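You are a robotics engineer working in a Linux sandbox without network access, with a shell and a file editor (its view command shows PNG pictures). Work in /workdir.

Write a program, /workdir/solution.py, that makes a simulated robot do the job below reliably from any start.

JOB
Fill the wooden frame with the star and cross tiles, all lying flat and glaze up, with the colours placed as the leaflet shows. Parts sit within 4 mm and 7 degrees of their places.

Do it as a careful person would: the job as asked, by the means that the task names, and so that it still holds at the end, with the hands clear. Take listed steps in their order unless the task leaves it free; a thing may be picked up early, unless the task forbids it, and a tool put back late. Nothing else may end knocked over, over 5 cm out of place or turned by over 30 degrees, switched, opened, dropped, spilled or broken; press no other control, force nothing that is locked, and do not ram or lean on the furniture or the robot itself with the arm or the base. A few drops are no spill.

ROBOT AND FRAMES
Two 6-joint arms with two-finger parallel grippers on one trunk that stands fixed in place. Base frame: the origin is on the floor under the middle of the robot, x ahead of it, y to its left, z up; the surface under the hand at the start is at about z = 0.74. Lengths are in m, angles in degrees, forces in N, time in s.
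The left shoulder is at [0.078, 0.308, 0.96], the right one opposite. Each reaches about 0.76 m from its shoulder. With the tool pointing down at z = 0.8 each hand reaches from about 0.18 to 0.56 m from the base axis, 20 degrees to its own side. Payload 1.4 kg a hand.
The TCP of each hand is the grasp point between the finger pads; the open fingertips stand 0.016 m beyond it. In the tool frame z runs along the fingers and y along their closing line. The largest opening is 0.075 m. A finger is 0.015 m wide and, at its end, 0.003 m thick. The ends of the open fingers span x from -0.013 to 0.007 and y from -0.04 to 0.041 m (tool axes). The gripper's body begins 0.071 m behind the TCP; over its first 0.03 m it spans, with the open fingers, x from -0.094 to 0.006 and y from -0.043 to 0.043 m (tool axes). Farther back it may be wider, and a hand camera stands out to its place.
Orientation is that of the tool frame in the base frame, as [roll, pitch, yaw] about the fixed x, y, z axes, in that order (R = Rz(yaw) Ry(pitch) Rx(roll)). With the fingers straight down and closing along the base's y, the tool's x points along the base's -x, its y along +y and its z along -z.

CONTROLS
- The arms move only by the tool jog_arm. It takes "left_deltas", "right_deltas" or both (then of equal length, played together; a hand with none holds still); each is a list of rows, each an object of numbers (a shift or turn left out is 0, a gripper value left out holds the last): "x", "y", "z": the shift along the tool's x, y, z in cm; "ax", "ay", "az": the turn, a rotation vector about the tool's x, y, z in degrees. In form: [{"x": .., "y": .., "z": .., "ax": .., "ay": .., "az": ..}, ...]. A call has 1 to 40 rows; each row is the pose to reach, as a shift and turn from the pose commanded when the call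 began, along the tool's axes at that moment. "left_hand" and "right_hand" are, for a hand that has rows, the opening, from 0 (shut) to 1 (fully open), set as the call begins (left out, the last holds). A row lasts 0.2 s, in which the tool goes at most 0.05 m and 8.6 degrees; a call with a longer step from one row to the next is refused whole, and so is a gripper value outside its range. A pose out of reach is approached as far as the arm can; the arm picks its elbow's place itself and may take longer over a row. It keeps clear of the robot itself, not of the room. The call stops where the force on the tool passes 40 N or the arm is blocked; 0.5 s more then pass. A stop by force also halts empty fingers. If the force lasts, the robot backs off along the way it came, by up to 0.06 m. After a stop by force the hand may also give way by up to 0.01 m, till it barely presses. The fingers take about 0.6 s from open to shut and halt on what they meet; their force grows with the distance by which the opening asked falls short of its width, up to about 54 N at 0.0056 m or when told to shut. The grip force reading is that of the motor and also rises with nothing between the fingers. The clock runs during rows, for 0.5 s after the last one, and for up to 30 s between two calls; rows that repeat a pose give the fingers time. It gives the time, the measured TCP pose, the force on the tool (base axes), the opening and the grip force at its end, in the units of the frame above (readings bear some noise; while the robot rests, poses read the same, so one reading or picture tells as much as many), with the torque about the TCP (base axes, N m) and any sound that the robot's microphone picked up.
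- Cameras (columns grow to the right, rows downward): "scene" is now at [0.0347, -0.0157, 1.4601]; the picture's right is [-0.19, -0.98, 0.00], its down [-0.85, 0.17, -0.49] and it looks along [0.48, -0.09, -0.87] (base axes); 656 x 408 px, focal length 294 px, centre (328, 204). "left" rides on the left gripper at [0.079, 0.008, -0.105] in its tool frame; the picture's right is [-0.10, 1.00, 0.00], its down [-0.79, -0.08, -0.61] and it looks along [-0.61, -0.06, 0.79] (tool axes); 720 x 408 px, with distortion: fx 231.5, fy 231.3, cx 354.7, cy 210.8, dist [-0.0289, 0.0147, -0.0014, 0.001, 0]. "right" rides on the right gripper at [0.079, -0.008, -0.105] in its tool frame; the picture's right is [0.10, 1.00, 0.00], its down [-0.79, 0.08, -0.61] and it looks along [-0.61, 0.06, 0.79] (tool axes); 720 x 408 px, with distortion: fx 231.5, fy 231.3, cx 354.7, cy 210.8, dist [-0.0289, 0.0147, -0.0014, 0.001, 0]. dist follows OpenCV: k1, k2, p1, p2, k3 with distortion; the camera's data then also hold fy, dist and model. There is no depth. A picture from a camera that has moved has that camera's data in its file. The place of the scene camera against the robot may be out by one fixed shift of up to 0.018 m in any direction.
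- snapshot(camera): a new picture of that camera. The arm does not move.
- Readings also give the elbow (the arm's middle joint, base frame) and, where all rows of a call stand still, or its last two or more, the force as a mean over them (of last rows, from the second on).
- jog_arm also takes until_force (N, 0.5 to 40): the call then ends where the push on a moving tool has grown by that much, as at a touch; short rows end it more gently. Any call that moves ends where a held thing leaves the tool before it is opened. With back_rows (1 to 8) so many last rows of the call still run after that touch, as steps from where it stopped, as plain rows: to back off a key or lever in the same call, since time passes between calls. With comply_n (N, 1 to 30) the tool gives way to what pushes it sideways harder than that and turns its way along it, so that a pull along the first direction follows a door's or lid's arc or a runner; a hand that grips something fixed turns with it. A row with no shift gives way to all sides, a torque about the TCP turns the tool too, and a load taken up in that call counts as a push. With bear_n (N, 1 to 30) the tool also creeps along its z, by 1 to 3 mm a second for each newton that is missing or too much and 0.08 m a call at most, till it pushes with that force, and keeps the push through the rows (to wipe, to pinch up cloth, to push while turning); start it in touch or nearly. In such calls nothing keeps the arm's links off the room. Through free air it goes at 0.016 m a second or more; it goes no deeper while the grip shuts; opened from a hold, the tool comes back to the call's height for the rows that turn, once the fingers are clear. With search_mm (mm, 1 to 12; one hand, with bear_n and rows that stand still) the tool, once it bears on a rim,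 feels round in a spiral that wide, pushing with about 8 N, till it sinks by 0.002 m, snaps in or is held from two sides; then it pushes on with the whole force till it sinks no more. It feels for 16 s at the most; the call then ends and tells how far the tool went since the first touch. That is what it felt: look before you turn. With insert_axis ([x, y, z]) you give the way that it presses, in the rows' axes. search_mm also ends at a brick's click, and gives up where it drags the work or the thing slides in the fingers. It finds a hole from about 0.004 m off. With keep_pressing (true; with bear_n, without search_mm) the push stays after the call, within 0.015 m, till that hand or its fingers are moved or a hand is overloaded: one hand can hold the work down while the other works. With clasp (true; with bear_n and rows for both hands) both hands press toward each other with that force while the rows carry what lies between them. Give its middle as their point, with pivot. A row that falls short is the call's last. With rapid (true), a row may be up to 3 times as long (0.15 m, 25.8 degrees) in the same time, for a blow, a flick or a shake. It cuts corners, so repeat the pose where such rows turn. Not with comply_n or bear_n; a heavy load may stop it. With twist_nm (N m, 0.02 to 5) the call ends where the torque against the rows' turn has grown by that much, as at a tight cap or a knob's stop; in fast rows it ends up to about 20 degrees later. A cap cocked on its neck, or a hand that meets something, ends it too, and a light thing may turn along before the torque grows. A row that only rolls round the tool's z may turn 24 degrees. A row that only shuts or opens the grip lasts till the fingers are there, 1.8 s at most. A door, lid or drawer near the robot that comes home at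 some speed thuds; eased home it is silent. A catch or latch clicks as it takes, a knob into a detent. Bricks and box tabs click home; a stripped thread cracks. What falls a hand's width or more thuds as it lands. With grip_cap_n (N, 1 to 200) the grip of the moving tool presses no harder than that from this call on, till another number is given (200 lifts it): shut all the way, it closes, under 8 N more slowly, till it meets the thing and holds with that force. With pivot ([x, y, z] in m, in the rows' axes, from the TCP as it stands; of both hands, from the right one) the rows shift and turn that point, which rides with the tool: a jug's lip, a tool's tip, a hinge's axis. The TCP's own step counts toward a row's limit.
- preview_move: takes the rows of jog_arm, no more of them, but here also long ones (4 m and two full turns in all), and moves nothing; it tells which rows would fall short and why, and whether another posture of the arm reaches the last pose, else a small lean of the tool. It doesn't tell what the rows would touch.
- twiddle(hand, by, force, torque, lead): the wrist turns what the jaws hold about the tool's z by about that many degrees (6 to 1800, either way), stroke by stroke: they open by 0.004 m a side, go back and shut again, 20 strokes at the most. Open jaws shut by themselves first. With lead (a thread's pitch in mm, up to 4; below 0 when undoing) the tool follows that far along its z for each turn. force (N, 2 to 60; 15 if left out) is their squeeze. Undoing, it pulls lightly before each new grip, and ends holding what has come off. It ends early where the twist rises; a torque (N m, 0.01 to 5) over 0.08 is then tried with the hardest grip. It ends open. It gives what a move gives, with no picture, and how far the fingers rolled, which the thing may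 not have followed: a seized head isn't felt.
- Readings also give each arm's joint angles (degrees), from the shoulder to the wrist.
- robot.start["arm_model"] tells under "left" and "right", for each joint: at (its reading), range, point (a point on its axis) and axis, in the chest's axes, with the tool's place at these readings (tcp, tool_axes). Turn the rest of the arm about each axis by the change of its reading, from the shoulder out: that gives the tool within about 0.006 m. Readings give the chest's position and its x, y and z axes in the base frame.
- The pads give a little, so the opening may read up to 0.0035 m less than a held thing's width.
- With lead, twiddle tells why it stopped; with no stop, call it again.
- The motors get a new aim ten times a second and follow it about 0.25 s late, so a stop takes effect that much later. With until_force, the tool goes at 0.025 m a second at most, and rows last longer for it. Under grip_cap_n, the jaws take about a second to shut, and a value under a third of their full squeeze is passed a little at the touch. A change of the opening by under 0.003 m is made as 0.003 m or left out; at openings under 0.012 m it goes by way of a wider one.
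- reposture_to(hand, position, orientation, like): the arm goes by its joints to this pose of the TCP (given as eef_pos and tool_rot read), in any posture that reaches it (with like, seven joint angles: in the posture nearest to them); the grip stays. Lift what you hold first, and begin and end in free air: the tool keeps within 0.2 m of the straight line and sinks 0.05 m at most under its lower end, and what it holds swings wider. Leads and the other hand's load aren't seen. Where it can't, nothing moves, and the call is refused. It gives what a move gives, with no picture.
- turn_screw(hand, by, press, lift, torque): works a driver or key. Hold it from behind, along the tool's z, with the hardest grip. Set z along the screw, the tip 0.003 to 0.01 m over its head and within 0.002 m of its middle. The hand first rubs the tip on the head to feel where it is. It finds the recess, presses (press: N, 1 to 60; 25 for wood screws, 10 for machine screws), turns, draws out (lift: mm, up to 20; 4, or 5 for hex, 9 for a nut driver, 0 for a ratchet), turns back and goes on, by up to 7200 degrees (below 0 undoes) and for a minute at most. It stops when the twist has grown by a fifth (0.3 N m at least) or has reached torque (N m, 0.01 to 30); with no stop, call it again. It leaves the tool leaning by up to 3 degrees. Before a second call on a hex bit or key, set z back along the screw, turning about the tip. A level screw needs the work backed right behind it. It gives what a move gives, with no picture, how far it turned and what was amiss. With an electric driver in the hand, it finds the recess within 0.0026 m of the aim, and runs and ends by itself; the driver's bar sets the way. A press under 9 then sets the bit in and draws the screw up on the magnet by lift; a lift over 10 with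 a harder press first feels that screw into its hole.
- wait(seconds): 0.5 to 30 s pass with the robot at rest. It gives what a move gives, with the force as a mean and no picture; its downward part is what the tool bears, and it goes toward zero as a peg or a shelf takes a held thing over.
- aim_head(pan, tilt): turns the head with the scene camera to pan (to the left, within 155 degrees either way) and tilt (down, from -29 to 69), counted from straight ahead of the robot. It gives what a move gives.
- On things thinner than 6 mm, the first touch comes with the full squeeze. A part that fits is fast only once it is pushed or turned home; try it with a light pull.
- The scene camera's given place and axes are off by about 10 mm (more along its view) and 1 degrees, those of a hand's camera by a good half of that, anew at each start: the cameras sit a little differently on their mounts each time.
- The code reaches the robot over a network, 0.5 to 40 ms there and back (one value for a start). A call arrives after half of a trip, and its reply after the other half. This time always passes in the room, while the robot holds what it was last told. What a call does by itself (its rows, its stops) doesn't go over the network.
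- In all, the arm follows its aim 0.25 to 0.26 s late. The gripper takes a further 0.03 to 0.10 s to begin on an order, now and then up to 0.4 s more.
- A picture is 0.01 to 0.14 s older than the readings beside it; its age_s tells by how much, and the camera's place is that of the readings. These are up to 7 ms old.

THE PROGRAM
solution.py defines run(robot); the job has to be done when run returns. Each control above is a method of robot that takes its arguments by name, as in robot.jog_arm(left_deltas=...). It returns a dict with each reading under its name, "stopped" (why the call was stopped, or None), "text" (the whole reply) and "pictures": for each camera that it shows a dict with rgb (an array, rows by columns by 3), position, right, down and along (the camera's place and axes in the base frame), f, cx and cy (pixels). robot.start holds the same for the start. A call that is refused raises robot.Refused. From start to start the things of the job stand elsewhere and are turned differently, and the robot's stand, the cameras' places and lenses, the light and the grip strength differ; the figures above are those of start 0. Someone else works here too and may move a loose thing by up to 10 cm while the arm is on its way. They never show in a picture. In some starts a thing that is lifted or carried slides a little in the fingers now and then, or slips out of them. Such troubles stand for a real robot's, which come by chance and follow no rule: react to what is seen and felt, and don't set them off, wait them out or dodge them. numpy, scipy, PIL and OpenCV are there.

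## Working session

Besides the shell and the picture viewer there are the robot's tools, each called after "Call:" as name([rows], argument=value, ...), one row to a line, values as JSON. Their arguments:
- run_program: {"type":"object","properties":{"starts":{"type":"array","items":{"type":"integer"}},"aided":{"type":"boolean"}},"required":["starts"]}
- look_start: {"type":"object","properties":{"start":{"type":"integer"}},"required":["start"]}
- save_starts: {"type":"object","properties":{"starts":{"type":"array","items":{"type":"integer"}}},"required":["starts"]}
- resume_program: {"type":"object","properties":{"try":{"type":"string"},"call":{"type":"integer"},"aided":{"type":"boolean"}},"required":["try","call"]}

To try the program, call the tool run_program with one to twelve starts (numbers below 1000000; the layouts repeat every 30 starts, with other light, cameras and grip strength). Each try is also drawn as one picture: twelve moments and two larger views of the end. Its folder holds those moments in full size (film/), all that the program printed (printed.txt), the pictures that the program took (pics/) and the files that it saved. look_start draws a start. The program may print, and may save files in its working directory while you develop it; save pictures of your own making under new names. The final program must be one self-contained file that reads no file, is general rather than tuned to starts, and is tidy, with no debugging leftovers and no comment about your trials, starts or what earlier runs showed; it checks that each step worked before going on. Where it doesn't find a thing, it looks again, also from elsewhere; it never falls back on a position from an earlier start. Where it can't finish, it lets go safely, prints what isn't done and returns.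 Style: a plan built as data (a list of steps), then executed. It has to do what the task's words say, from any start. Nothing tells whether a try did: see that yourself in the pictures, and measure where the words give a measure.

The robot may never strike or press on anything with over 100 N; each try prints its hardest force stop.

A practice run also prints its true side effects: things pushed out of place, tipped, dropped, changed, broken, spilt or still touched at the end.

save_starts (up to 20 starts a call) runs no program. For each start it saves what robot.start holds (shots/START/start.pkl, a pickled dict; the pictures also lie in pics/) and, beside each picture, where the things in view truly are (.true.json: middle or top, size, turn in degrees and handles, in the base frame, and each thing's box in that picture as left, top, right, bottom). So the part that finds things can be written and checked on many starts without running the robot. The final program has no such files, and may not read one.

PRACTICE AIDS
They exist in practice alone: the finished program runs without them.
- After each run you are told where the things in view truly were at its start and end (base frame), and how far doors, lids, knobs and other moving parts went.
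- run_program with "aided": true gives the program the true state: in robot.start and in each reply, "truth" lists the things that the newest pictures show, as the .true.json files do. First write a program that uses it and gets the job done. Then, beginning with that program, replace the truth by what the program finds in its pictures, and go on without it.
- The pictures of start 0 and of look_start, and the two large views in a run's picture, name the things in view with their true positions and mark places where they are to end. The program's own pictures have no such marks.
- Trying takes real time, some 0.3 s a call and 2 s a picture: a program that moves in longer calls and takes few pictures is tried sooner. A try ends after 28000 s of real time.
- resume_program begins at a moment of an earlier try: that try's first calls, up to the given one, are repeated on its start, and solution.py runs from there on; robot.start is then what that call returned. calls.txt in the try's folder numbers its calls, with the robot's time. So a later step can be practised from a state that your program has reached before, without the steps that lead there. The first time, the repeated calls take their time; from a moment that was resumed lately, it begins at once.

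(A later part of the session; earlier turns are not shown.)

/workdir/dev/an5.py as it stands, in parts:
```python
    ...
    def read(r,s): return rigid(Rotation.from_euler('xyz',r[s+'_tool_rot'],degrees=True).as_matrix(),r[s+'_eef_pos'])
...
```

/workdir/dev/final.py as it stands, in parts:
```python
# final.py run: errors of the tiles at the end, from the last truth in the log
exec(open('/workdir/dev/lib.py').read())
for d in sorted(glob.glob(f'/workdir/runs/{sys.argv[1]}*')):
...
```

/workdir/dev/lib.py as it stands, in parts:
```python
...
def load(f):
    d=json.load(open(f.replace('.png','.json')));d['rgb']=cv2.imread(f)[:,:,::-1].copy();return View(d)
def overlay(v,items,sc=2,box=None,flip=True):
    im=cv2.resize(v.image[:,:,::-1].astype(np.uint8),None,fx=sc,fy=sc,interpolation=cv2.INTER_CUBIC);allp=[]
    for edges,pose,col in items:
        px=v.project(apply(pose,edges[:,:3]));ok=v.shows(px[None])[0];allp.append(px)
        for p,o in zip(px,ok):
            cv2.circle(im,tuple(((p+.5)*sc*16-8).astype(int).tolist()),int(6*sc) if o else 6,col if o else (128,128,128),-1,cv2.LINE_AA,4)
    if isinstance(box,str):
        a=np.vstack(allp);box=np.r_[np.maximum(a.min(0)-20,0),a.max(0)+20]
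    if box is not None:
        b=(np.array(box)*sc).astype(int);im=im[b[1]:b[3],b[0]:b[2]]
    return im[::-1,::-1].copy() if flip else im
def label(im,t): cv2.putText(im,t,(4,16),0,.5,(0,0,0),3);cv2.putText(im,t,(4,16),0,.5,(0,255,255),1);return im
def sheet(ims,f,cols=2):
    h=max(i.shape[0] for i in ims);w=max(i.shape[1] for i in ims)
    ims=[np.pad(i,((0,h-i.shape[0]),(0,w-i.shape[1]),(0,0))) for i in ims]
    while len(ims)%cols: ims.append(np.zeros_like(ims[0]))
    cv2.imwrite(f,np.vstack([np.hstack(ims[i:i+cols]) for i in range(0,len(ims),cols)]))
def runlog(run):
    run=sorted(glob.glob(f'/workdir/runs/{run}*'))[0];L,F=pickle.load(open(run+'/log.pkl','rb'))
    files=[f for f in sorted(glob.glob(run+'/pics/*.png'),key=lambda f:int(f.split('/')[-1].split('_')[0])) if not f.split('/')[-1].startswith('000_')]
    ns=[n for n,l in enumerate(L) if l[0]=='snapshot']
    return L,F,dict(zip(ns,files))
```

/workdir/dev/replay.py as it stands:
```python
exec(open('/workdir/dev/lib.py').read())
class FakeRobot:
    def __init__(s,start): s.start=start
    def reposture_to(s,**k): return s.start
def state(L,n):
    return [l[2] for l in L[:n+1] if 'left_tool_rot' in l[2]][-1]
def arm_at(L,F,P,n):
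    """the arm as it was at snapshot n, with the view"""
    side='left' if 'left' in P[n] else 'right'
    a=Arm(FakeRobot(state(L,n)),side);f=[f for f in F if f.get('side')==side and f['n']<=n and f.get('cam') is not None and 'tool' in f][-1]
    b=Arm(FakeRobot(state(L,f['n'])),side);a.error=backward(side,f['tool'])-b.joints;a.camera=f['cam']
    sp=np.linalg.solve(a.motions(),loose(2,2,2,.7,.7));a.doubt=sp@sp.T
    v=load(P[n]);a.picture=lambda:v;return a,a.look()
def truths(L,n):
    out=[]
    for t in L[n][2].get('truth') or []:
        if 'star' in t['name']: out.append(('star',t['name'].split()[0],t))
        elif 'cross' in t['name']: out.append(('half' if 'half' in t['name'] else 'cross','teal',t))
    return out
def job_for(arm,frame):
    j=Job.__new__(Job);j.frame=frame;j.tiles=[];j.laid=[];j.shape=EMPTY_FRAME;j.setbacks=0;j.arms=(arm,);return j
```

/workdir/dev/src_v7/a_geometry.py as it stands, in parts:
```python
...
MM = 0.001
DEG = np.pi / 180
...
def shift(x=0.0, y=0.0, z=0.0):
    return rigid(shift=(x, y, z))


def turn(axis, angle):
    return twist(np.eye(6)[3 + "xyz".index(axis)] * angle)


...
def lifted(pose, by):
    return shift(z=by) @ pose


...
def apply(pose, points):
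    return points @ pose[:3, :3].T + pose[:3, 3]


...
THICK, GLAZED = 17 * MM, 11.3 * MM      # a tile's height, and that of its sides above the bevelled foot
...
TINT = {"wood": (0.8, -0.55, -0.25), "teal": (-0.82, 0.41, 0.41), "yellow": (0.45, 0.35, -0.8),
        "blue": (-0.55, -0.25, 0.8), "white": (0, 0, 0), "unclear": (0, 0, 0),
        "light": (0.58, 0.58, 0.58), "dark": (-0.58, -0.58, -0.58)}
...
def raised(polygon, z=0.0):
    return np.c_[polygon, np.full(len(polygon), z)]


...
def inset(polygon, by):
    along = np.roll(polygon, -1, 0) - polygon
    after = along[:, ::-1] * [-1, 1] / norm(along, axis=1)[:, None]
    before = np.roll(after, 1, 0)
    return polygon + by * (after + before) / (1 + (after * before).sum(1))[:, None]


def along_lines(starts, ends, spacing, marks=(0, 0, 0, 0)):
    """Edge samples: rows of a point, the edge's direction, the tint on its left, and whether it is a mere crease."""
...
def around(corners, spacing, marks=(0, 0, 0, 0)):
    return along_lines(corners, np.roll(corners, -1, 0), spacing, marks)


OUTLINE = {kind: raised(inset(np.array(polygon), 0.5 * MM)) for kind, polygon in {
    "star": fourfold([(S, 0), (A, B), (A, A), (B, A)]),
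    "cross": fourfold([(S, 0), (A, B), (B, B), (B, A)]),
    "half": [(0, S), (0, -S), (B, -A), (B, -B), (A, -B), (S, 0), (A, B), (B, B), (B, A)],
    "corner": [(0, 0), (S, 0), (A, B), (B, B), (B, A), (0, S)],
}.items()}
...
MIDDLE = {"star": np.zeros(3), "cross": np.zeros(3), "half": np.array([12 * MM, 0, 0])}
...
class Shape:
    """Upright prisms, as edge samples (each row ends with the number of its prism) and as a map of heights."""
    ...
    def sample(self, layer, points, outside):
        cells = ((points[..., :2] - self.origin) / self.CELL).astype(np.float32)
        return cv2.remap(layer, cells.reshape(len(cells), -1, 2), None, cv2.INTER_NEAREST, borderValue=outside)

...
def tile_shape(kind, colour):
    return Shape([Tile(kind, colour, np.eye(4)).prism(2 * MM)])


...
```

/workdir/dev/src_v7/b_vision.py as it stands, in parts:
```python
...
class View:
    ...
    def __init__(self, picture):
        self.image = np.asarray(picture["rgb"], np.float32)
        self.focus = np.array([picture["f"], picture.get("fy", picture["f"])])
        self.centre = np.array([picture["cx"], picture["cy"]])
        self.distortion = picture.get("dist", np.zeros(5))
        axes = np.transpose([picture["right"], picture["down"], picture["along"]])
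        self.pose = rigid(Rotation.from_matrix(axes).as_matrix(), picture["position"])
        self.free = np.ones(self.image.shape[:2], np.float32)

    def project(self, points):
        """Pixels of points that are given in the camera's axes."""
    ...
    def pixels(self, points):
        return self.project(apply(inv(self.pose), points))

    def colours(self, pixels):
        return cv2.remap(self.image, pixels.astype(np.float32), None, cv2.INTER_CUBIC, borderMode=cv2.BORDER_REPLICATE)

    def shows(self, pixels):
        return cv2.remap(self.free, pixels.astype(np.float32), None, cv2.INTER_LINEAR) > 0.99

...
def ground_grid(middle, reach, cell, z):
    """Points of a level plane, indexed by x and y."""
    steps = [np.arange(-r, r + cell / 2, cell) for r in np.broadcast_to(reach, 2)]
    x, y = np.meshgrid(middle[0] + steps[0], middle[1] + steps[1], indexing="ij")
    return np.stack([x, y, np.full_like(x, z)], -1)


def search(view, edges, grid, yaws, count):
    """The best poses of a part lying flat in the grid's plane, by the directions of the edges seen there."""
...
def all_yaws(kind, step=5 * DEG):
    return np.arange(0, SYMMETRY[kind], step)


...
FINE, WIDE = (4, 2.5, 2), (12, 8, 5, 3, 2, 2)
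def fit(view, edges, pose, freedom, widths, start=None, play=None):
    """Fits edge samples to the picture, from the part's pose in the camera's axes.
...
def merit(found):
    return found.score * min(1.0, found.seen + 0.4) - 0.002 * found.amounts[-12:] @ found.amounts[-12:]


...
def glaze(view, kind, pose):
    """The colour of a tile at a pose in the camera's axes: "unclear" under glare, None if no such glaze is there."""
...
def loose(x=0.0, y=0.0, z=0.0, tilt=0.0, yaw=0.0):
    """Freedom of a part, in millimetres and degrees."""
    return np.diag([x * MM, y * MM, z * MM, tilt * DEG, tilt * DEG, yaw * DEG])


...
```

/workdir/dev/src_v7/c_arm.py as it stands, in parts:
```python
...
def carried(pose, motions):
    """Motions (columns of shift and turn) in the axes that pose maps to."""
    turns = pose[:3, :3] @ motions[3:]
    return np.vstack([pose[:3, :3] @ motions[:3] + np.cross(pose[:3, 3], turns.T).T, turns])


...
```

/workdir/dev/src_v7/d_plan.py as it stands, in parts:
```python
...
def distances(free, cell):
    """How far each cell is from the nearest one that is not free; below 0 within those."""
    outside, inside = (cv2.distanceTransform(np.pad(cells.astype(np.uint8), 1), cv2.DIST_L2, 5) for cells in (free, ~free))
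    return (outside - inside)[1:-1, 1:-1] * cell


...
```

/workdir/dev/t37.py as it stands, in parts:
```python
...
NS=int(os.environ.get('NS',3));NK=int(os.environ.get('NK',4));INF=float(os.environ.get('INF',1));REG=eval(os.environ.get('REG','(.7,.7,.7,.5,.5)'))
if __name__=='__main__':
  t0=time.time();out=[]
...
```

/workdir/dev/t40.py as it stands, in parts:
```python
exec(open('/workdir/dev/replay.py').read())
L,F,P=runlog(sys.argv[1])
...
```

View /workdir/dev/a.png

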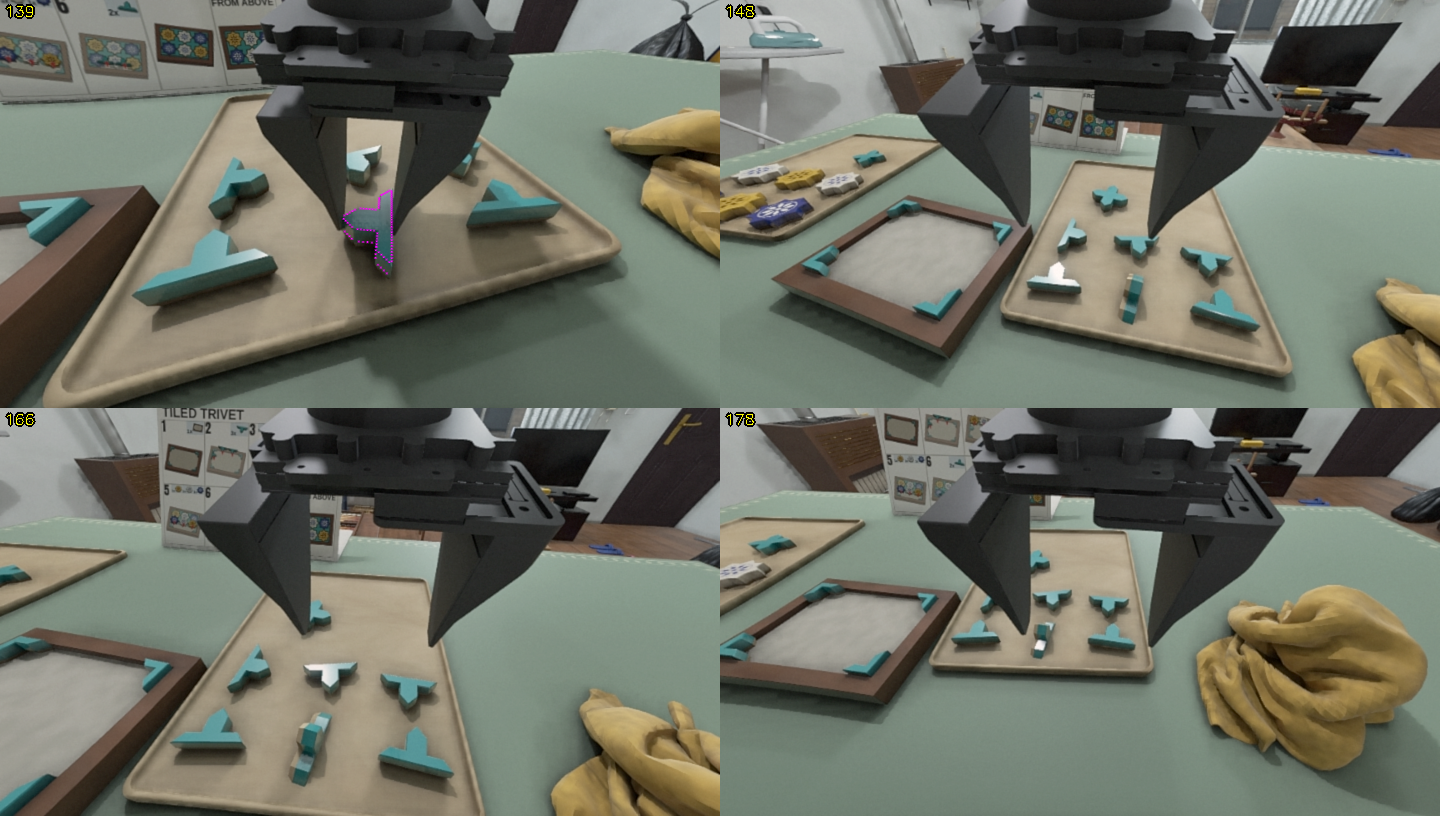

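```bash
cd /workdir; python3 - <<'E'
import pickle,glob
for r in sorted(glob.glob('runs/02[2-8]*')):
    try: L,F=pickle.load(open(r+'/log.pkl','rb'))
    except Exception as e: continue
    seen={}
    for n,l in enumerate(L):
        if 'held thing left' in str(l[2].get('stopped')): 
            print(r,n,'left the tool',l[0])
        if l[0]=='snapshot':
            for t in l[2].get('truth') or []:
                if 'tile' in t['name'] and t.get('tilt',0)>60: seen.setdefault((t['name'],tuple(round(c,2) for c in t['centre']),t['tilt']),[]).append(n)
    for k,v in seen.items(): print(r,k,v[:14],len(v))
E
```

```text
runs/022_start23 171 left the tool jog_arm
runs/022_start4 35 left the tool jog_arm
runs/023_start24 33 left the tool jog_arm
runs/023_start24 54 left the tool jog_arm
runs/023_start4 37 left the tool jog_arm
runs/024_start24 40 left the tool jog_arm
runs/025_start0 ('half cross tile', (0.41, -0.02, 0.77), 90) [94, 96, 98, 100, 102, 108, 112, 116, 120, 124, 128, 132, 134, 138] 95
runs/025_start2 40 left the tool jog_arm
runs/025_start7 38 left the tool jog_arm
runs/025_start8 42 left the tool jog_arm
runs/025_start9 ('half cross tile', (0.34, -0.15, 0.77), 64) [848] 1
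runs/025_start9 ('half cross tile', (0.34, -0.15, 0.77), 63) [850] 1
runs/025_start9 ('half cross tile', (0.34, -0.16, 0.77), 62) [882, 884, 1102, 1104] 4
runs/025_start9 ('half cross tile', (0.34, -0.15, 0.77), 62) [942, 944] 2
runs/025_start9 ('half cross tile', (0.34, -0.16, 0.77), 66) [950, 952] 2
runs/025_start9 ('half cross tile', (0.34, -0.16, 0.77), 64) [1108] 1
runs/026_start13 254 left the tool jog_arm
runs/026_start13 ('half cross tile', (0.31, -0.13, 0.76), 90) [333, 337, 341, 345, 349, 353, 357, 360, 363, 365, 367, 369, 371, 373] 816
runs/026_start16 ('cross tile', (0.48, 0.16, 0.75), 180) [379, 381, 383, 385, 387, 391, 395, 399, 403, 407, 409, 411, 413, 415] 345
runs/026_start2 40 left the tool jog_arm
runs/026_start7 40 left the tool jog_arm
runs/026_start7 438 left the tool jog_arm
runs/027_start30 464 left the tool jog_arm
runs/027_start33 40 left the tool jog_arm
runs/027_start45 52 left the tool jog_arm
runs/027_start47 474 left the tool jog_arm
runs/027_start49 42 left the tool jog_arm
runs/027_start50 42 left the tool jog_arm
runs/028_start62 42 left the tool jog_arm
runs/028_start68 40 left the tool jog_arm
runs/028_start73 38 left the tool jog_arm
runs/028_start81 48 left the tool jog_arm
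runs/028_start82 141 left the tool jog_arm
runs/028_start82 ('half cross tile', (0.38, -0.26, 0.76), 90) [148, 150, 152, 154, 156, 158, 160, 162, 164, 166, 168, 170, 172, 174] 837
```

```bash
cd /workdir; cat > dev/t41.py <<'E'
exec(open('/workdir/dev/lib.py').read())
# close crops of oddly lying tiles
ims=[]
for run,k in (('026_start16',6),('028_start82',8),('026_start13',5),('025_start0',5)):
    L,F,P=runlog(run);c=[]
    for n,f in P.items():
        if 'scene' in f: continue
        for t in L[n][2].get('truth') or []:
            if 'tile' in t['name'] and t.get('tilt',0)>80:
                d=json.load(open(f.replace('.png','.json')));dist=norm(np.array(d['position'])-t['centre']);c.append((dist,n,f,t))
    c.sort(key=lambda x:x[0]);used=[]
    for dist,n,f,t in c:
        v=load(f);px=v.pixels(np.array([t['centre']]))[0]
        if not(60<px[0]<660 and 50<px[1]<360) or any(norm(v.pose[:3,3]-u)<.04 for u in used): continue
        used.append(v.pose[:3,3]);v.image=255*(v.image/255)**.8
        ims.append(label(overlay(v,[],2.2,np.r_[px-[55,50],px+[55,50]]),'%s %d %.0f'%(run[4:],n,dist*1e3)))
        if len(used)==k: break
    print(t)
sheet(ims,'/workdir/dev/a.png',6)
E
rm -f dev/a.png; python3 dev/t41.py
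```

```text
{'name': 'cross tile', 'centre': [0.48, 0.164, 0.748], 'size': [0.063, 0.063, 0.017], 'yaw': 17.0, 'tilt': 180, 'foot_top_z': [0.74, 0.757]}
{'name': 'half cross tile', 'centre': [0.376, -0.258, 0.761], 'size': [0.062, 0.031, 0.017], 'yaw': -8.0, 'tilt': 90, 'foot_top_z': [0.746, 0.777]}
{'name': 'half cross tile', 'centre': [0.306, -0.128, 0.755], 'size': [0.062, 0.031, 0.017], 'yaw': -178.0, 'tilt': 90, 'foot_top_z': [0.74, 0.771]}
{'name': 'half cross tile', 'centre': [0.409, -0.021, 0.769], 'size': [0.062, 0.031, 0.017], 'yaw': 72.0, 'tilt': 90, 'foot_top_z': [0.736, 0.802]}
```

View /workdir/dev/a.png

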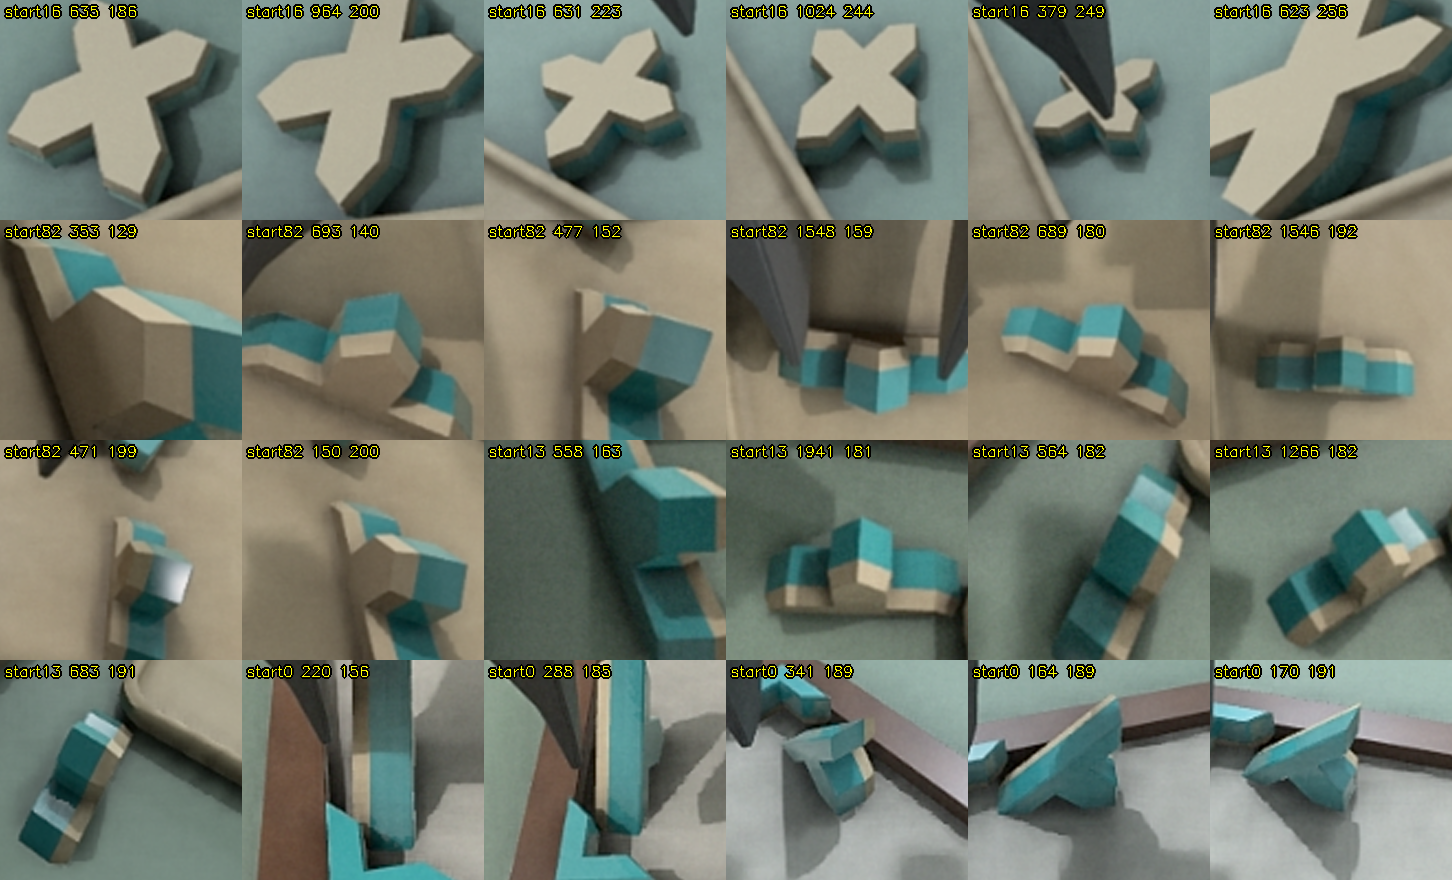

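```bash
cd /workdir; cp -r src dev/src_v8; cat > dev/solid0.py <<'E'
FOOT=1.2*MM
class Solid:
    """A whole tile with its bare foot, as edge samples for whichever side it is seen from."""

    def __init__(self, kind, colour):
        self.plan, self.tint = tile_shape(kind, colour), TINT[colour]
        self.within = distances(self.plan.map > -1, Shape.CELL)
        rings = [OUTLINE[kind], OUTLINE[kind] - [0, 0, GLAZED], raised(inset(OUTLINE[kind][:, :2], FOOT), -THICK)]
        self.samples = np.vstack([*(around(ring, 2.5 * MM) for ring in rings), along_lines(*rings[:2], 2.5 * MM)])

    def cast(self, points, sight):
        """How far before each point its line of sight meets the tile, and whether that is on the glaze."""
        steps = np.arange(60, -60, -0.8) * MM
        rays = points[:, None] + steps[:, None] * sight[:, None]
        z = rays[..., 2]
        inside = (self.plan.sample(self.within, rays, -1) > FOOT * np.maximum(-GLAZED - z, 0) / (THICK - GLAZED)) & (abs(2 * z + THICK) < THICK)
        hit = inside.argmax(1)
        return np.where(inside.any(1), steps[hit], -np.inf), inside.any(1) & (z[np.arange(len(z)), hit] > -GLAZED)

    def edges(self, pose, hidden=False):
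        rows = self.samples.copy()
        sight = inv(pose)[:3, 3] - rows[:, :3]
        sight /= norm(sight, axis=1)[:, None]
        left = np.cross(sight, rows[:, 3:6])
        left *= MM / norm(left, axis=1)[:, None]
        (near_left, glaze_left), (near, _), (near_right, glaze_right) = (self.cast(rows[:, :3] + k * left, sight) for k in (1, 0, -1))
        rows[:, 6:9] = np.outer(1.0 * glaze_left - glaze_right, self.tint)
        rows[:, 9] = (glaze_left == glaze_right) & (np.minimum(near_left, near_right) > -np.inf)
        return rows[(near < 2 * MM) & ~(hidden | glaze_left & glaze_right)]
solid=cache(Solid)
FLIP = shift(z=-THICK) @ turn("x", np.pi)
def stands(kind):
    out=[]
    for a in {"half":(180,45,-45),"cross":(45,),"star":(22.5,)}[kind]:
        p=turn("y",np.pi/2)@turn("z",-a*DEG)@shift(*-MIDDLE[kind])@shift(z=GLAZED/2)
        out.append(lifted(p,-THICK-apply(p,OUTLINE[kind])[:,2].min()))
    return out
def teal_patches(view,grid,count=6):
    pixels=view.pixels(grid)
    teal=(np.log(np.maximum(view.colours(pixels),0)+5)@[-1,.5,.5]>.5)&view.shows(pixels)
    best=cv2.GaussianBlur(teal.astype(np.float32),(0,0),6)
    peaks=np.argwhere((best>=cv2.dilate(best,np.ones((15,15))))&(best>.2))
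    return [shift(*grid[at]) for at in sorted(map(tuple,peaks),key=lambda at:-best[at])[:count]]
E
cat > dev/t42.py <<'E'
exec(open('/workdir/dev/lib.py').read());exec(open('/workdir/dev/solid0.py').read())
def cases(run,k,lo=0,hi=.3):
    L,F,P=runlog(run);c=[];used=[]
    for n,f in P.items():
        if 'scene' in f: continue
        for t in L[n][2].get('truth') or []:
            if 'tile' in t['name'] and t.get('tilt',0)>80:
                d=json.load(open(f.replace('.png','.json')));dist=norm(np.array(d['position'])-t['centre'])
                if lo<dist<hi and all(norm(np.array(d['position'])-u)>.03 for u in used):
                    v=load(f);px=v.pixels(np.array([t['centre']]))[0]
                    if 60<px[0]<660 and 40<px[1]<330: used.append(np.array(d['position']));c.append((dist,n,f,t))
    c.sort(key=first);return L,F,P,c[:k]
if __name__=='__main__':
  ims=[]
  exec(open('/workdir/dev/replay.py').read().split('\n',1)[1])
  for run,k in (('026_start16',6),('028_start82',8),('026_start13',6),('025_start0',4)):
    L,F,P,c=cases(run,k)
    for dist,n,f,t in c:
        arm,v=arm_at(L,F,P,n);kind='half' if 'half' in t['name'] else 'cross';m=solid(kind,'teal');c0=np.array(t['centre'])
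        floor=.758 if run=='025_start0' else .743
        grid=ground_grid(c0[:2],.05,1.5*MM,floor+THICK);t0=time.time()
        seeds=[p@FLIP for p in search(v,tile_shape(kind,'teal').top,grid,all_yaws(kind),3)]
        seeds+=[p@turn('z',y)@s for p in sorted(teal_patches(v,grid),key=lambda p:norm(p[:3,3]-c0))[:1] for y in np.arange(0,6.2,15*DEG) for s in stands(kind)]
        fits=[]
        for p in seeds:
            th=inv(v.pose)@p;e=m.edges(th);fr=carried(inv(p)@shift(*apply(p,MIDDLE[kind])),loose(4,4,4,1,8));f1=fit(v,e,th,fr,WIDE);f1.e=e;fits.append(f1)
        if not fits: print(run,n,'no seeds');continue
        fits.sort(key=merit,reverse=True);b=fits[0];p=v.pose@b.pose
        other=[merit(f) for f in fits if (v.pose@f.pose)[:3,2]@p[:3,2]<.8]
        print(run,n,'%.0f'%(dist*1e3),'merit %.2f other %.2f'%(merit(b),max(other,default=0)),'normal',p[:3,2].round(1),'x',p[:3,0].round(1),'err',((apply(p,np.array([15.9*MM*(kind=='half'),0,-THICK/2]))-c0)*1e3).round(),'%.1fs'%(time.time()-t0))
        px=v.project(apply(b.pose,MIDDLE[kind][None]))[0];v.image=255*(v.image/255)**.8;e=m.edges(b.pose)
        ims.append(label(overlay(v,[(e[(e[:,9]==0)&e[:,6:9].any(1)],b.pose,(255,0,255)),(e[(e[:,9]==0)&~e[:,6:9].any(1)],b.pose,(0,0,255)),(e[e[:,9]==1],b.pose,(0,255,255))],2.2,np.maximum(np.r_[px-[55,50],px+[55,50]],0)),'%s %d %.2f'%(run[4:],n,merit(b))))
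  sheet(ims,'/workdir/dev/a.png',6)
E
rm -f dev/a.png; python3 dev/t42.py
```

```text
026_start16 635 186 merit 0.54 other 0.00 normal [ 0. -0. -1.] x [ 0.9  0.4 -0. ] err [-8.  9.  3.] 0.1s
026_start16 964 200 merit 0.73 other 0.00 normal [ 0.  0. -1.] x [0.9 0.3 0. ] err [-4.  7.  2.] 0.1s
026_start16 383 202 merit 0.62 other 0.00 normal [ 0.  0. -1.] x [0.9 0.3 0. ] err [-6.  8.  2.] 0.1s
026_start16 431 218 merit 0.78 other 0.00 normal [ 0.  0. -1.] x [0.9 0.3 0. ] err [-4.  6.  1.] 0.1s
026_start16 455 243 merit 0.79 other 0.28 normal [-0.  0. -1.] x [ 0.9  0.3 -0. ] err [-3.  5.  2.] 0.4s
026_start16 491 248 merit 0.47 other 0.00 normal [-0.  0. -1.] x [ 0.9  0.3 -0. ] err [-6.  6. -1.] 0.1s
028_start82 351 134 merit 0.79 other 0.46 normal [-0.1 -1.  -0. ] x [-0.  0.  1.] err [-9. 29. -4.] 1.0s
028_start82 691 147 merit 0.77 other 0.50 normal [-0.1 -1.  -0. ] x [-0. -0.  1.] err [-7. 28. -2.] 1.0s
028_start82 1548 159 merit 0.77 other 0.51 normal [-0.2 -1.  -0. ] x [-0.  0.  1.] err [-6. 20. 12.] 0.9s
028_start82 473 161 merit 0.44 other 0.35 normal [-0.6 -0.8  0. ] x [-0.6  0.4 -0.7] err [-28.  37. -14.] 1.0sTraceback (most recent call last):
  File "/workdir/dev/t42.py", line 32, in <module>
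    ims.append(label(overlay(v,[(e[(e[:,9]==0)&e[:,6:9].any(1)],b.pose,(255,0,255)),(e[(e[:,9]==0)&~e[:,6:9].any(1)],b.pose,(0,0,255)),(e[e[:,9]==1],b.pose,(0,255,255))],2.2,np.maximum(np.r_[px-[55,50],px+[55,50]],0)),'%s %d %.2f'%(run[4:],n,merit(b))))
                     ~~~~~~~^^^^^^^^^^^^^^^^^^^^^^^^^^^^^^^^^^^^^^^^^^^^^^^^^^^^^^^^^^^^^^^^^^^^^^^^^^^^^^^^^^^^^^^^^^^^^^^^^^^^^^^^^^^^^^^^^^^^^^^^^^^^^^^^^^^^^^^^^^^^^^^^^^^^^^^^^^^^^^^^^^^^^^^^^^^^^^^^^^^^^^^^^^^^^
  File "<string>", line 11, in overlay
  File "<string>", line 283, in shows
cv2.error: OpenCV(4.12.0) /io/opencv/modules/imgproc/src/imgwarp.cpp:1703: error: (-215:Assertion failed) !_map1.empty() in function 'remap'
```

View /workdir/dev/a.png

```text
The path /workdir/dev/a.png does not exist. Please provide a valid path.
```

```bash
cd /workdir; sed -i 's/    for edges,pose,col in items:/    for edges,pose,col in items:\n        if not len(edges): continue/' dev/lib.py; rm -f dev/a.png; python3 dev/t42.py | tail -n +10
```

```text
028_start82 473 161 merit 0.44 other 0.35 normal [-0.6 -0.8  0. ] x [-0.6  0.4 -0.7] err [-28.  37. -14.] 1.3s
028_start82 689 180 merit 0.80 other 0.50 normal [-0.2 -1.   0. ] x [0. 0. 1.] err [17. 25. -3.] 1.0s
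028_start82 1546 192 merit 0.71 other 0.55 normal [-0.2 -1.   0. ] x [0. 0. 1.] err [-7. 19. 10.] 1.0s
028_start82 471 199 merit 0.46 other 0.44 normal [ 0. -0. -1.] x [-1. -0. -0.] err [-52.   7.  -5.] 1.0s
028_start82 150 200 merit 0.35 other 0.33 normal [-0.2 -1.  -0. ] x [ 0.7 -0.1 -0.7] err [-24.  28. -14.] 1.0s
026_start13 552 176 merit 0.61 other 0.49 normal [-0.  1.  0.] x [ 0. -0.  1.] err [-12. -16.   1.] 0.9s
026_start13 564 182 merit 0.74 other 0.57 normal [-0.  1.  0.] x [ 0. -0.  1.] err [ -7. -18.   2.] 0.9s
026_start13 1266 182 merit 0.68 other 0.39 normal [-0.1  1.  -0. ] x [-0.  0.  1.] err [ -3. -20.   1.] 1.0s
026_start13 459 184 merit 0.72 other 0.44 normal [-0.  1. -0.] x [0. 0. 1.] err [-10. -16.  -0.] 1.0s
026_start13 971 187 merit 0.74 other 0.53 normal [-0.  1.  0.] x [ 0. -0.  1.] err [ -5. -18.   0.] 0.9s
026_start13 683 191 merit 0.76 other 0.65 normal [-0.  1.  0.] x [ 0. -0.  1.] err [ -9. -17.   1.] 0.9s
025_start0 218 161 merit 0.31 other 0.31 normal [ 0.9 -0.4  0. ] x [-0.2 -0.7 -0.7] err [ 6. 50.  8.] 0.9s
025_start0 164 189 merit 0.86 other 0.57 normal [-0.9  0.3  0. ] x [-0.2 -0.7 -0.7] err [-2. -1. -1.] 0.9s
025_start0 216 190 merit 0.63 other 0.46 normal [-1.   0.1  0. ] x [0. 0. 1.] err [  3. -26.   6.] 0.9s
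025_start0 236 191 merit 0.83 other 0.58 normal [-1.   0.3  0. ] x [-0.2 -0.7 -0.7] err [-1. -1. -2.] 0.9s
```

View /workdir/dev/a.png

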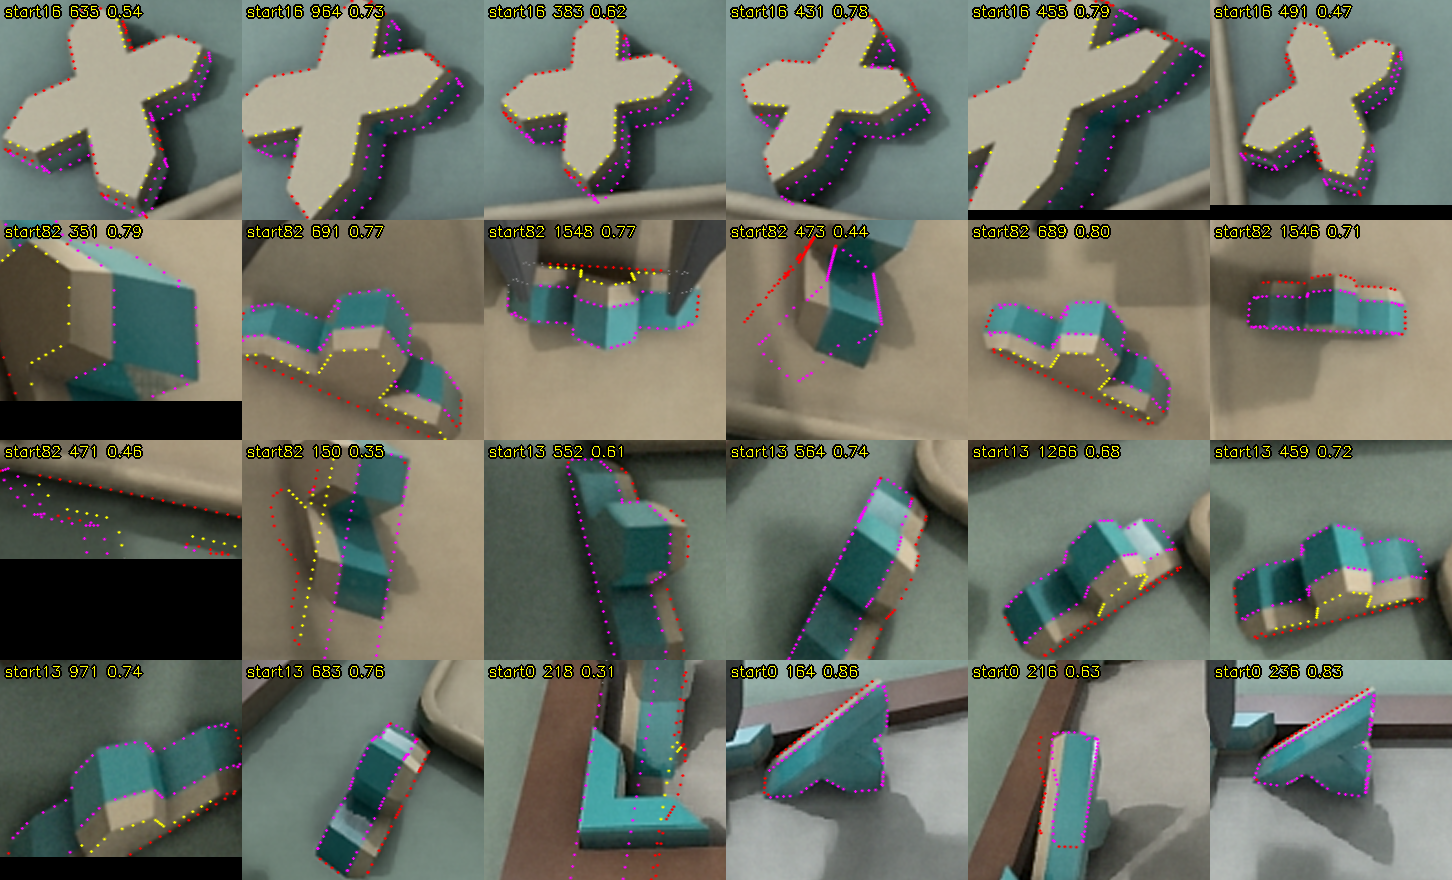

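```bash
cd /workdir; nproc; cat > dev/t43.py <<'E'
exec(open('/workdir/dev/t42.py').read().split("if __name__")[0]);exec(open('/workdir/dev/replay.py').read().split('\n',1)[1])
from multiprocessing import Pool
C=[]
for run,k in (('026_start16',10),('028_start82',16),('026_start13',14),('025_start0',6)):
    L,F,P,c=cases(run,k)
    for dist,n,f,t in c: C.append((run,n,dist,t,arm_at(L,F,P,n)[1]))
def patches(view,grid,sig):
    pixels=view.pixels(grid)
    teal=(np.log(np.maximum(view.colours(pixels),0)+5)@[-1,.5,.5]>.5)&view.shows(pixels)
    best=cv2.GaussianBlur(teal.astype(np.float32),(0,0),sig)
    peaks=np.argwhere((best>=cv2.dilate(best,np.ones((15,15))))&(best>.1))
    return [shift(*grid[at]) for at in sorted(map(tuple,peaks),key=lambda at:-best[at])]
def one(i):
    global FOOT
    run,n,dist,t,v=C[i];kind='half' if 'half' in t['name'] else 'cross';m=Solid(kind,'teal');c0=np.array(t['centre'])
    floor=.758 if run=='025_start0' else .743
    c0=c0+{'028_start82':[-.006,.025,0],'026_start13':[-.007,-.018,0]}.get(run,0)
    grid=ground_grid(c0[:2],.06,1.5*MM,floor+THICK);out=[]
    for sig,shifts in ((6,(0,)),(10,(0,)),(10,(-10,0,10))):
        seeds=[p@FLIP for p in search(v,tile_shape(kind,'teal').top,grid,all_yaws(kind),3)]
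        seeds+=[p@turn('z',y)@shift(y=d*MM)@s for p in sorted(patches(v,grid,sig),key=lambda p:norm(p[:3,3]-c0))[:1] for y in np.arange(0,6.2,15*DEG) for s in stands(kind) for d in shifts]
        def ff(p,w=WIDE,m=m):
            th=inv(v.pose)@p;return fit(v,m.edges(th),th,carried(inv(p)@shift(*apply(p,MIDDLE[kind])),loose(4,4,4,1,8)),w)
        fits=sorted(map(ff,seeds),key=merit,reverse=True)[:6]
        b=max((ff(v.pose@f.pose) for f in fits),key=merit,default=None);out.append(merit(b) if b else 0)
    if b is None: return run,n,dist,out,[0]*5
    ms=[]
    for FOOT in np.array([.6,1,1.4,1.8,2.4])*MM: ms.append(merit(ff(v.pose@b.pose,WIDE[2:],Solid(kind,'teal'))))
    FOOT=1.2*MM
    return run,n,dist,out,ms
with Pool(os.cpu_count()) as p: R=p.map(one,range(len(C)),1)
for run in dict.fromkeys(r[0] for r in R):
    rs=[r for r in R if r[0]==run];print(run);print(np.array([[r[2]]+r[3] for r in rs]).T);print('foot',np.mean([r[4] for r in rs if r[3][-1]>.55],0))
E
OMP_NUM_THREADS=1 OPENBLAS_NUM_THREADS=1 python3 dev/t43.py
```

```text
2
026_start16
[[0.19 0.2  0.2  0.22 0.24 0.25 0.25 0.25 0.26 0.27]
 [0.54 0.73 0.61 0.79 0.77 0.55 0.72 0.7  0.67 0.64]
 [0.54 0.73 0.61 0.79 0.77 0.55 0.72 0.7  0.67 0.64]
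 [0.54 0.73 0.61 0.79 0.77 0.55 0.72 0.7  0.67 0.64]]
foot [0.62 0.68 0.66 0.59 0.55]
028_start82
[[0.13 0.15 0.16 0.16 0.18 0.19 0.2  0.2  0.21 0.21 0.22 0.22 0.23 0.23 0.23 0.24]
 [0.78 0.78 0.81 0.41 0.8  0.75 0.47 0.35 0.61 0.73 0.7  0.47 0.79 0.65 0.72 0.69]
 [0.78 0.78 0.81 0.41 0.8  0.75 0.47 0.73 0.63 0.73 0.69 0.47 0.62 0.43 0.68 0.7 ]
 [0.78 0.78 0.81 0.41 0.8  0.75 0.78 0.74 0.61 0.73 0.69 0.47 0.79 0.66 0.69 0.7 ]]
foot [0.7  0.73 0.73 0.71 0.7 ]
026_start13
[[0.18 0.18 0.18 0.18 0.19 0.19 0.2  0.2  0.2  0.2  0.2  0.21 0.21 0.21]
 [0.64 0.78 0.71 0.71 0.75 0.76 0.8  0.41 0.84 0.67 0.68 0.68 0.73 0.79]
 [0.63 0.78 0.71 0.72 0.74 0.76 0.8  0.75 0.84 0.67 0.68 0.76 0.73 0.79]
 [0.63 0.78 0.71 0.72 0.75 0.76 0.8  0.78 0.84 0.67 0.69 0.76 0.73 0.79]]
foot [0.7  0.73 0.74 0.74 0.72]
025_start0
[[0.16 0.19 0.19 0.19 0.19 0.19]
 [0.69 0.86 0.64 0.84 0.82 0.77]
 [0.38 0.86 0.86 0.84 0.82 0.69]
 [0.37 0.86 0.86 0.83 0.82 0.77]]
foot [0.78 0.81 0.83 0.82 0.79]
```

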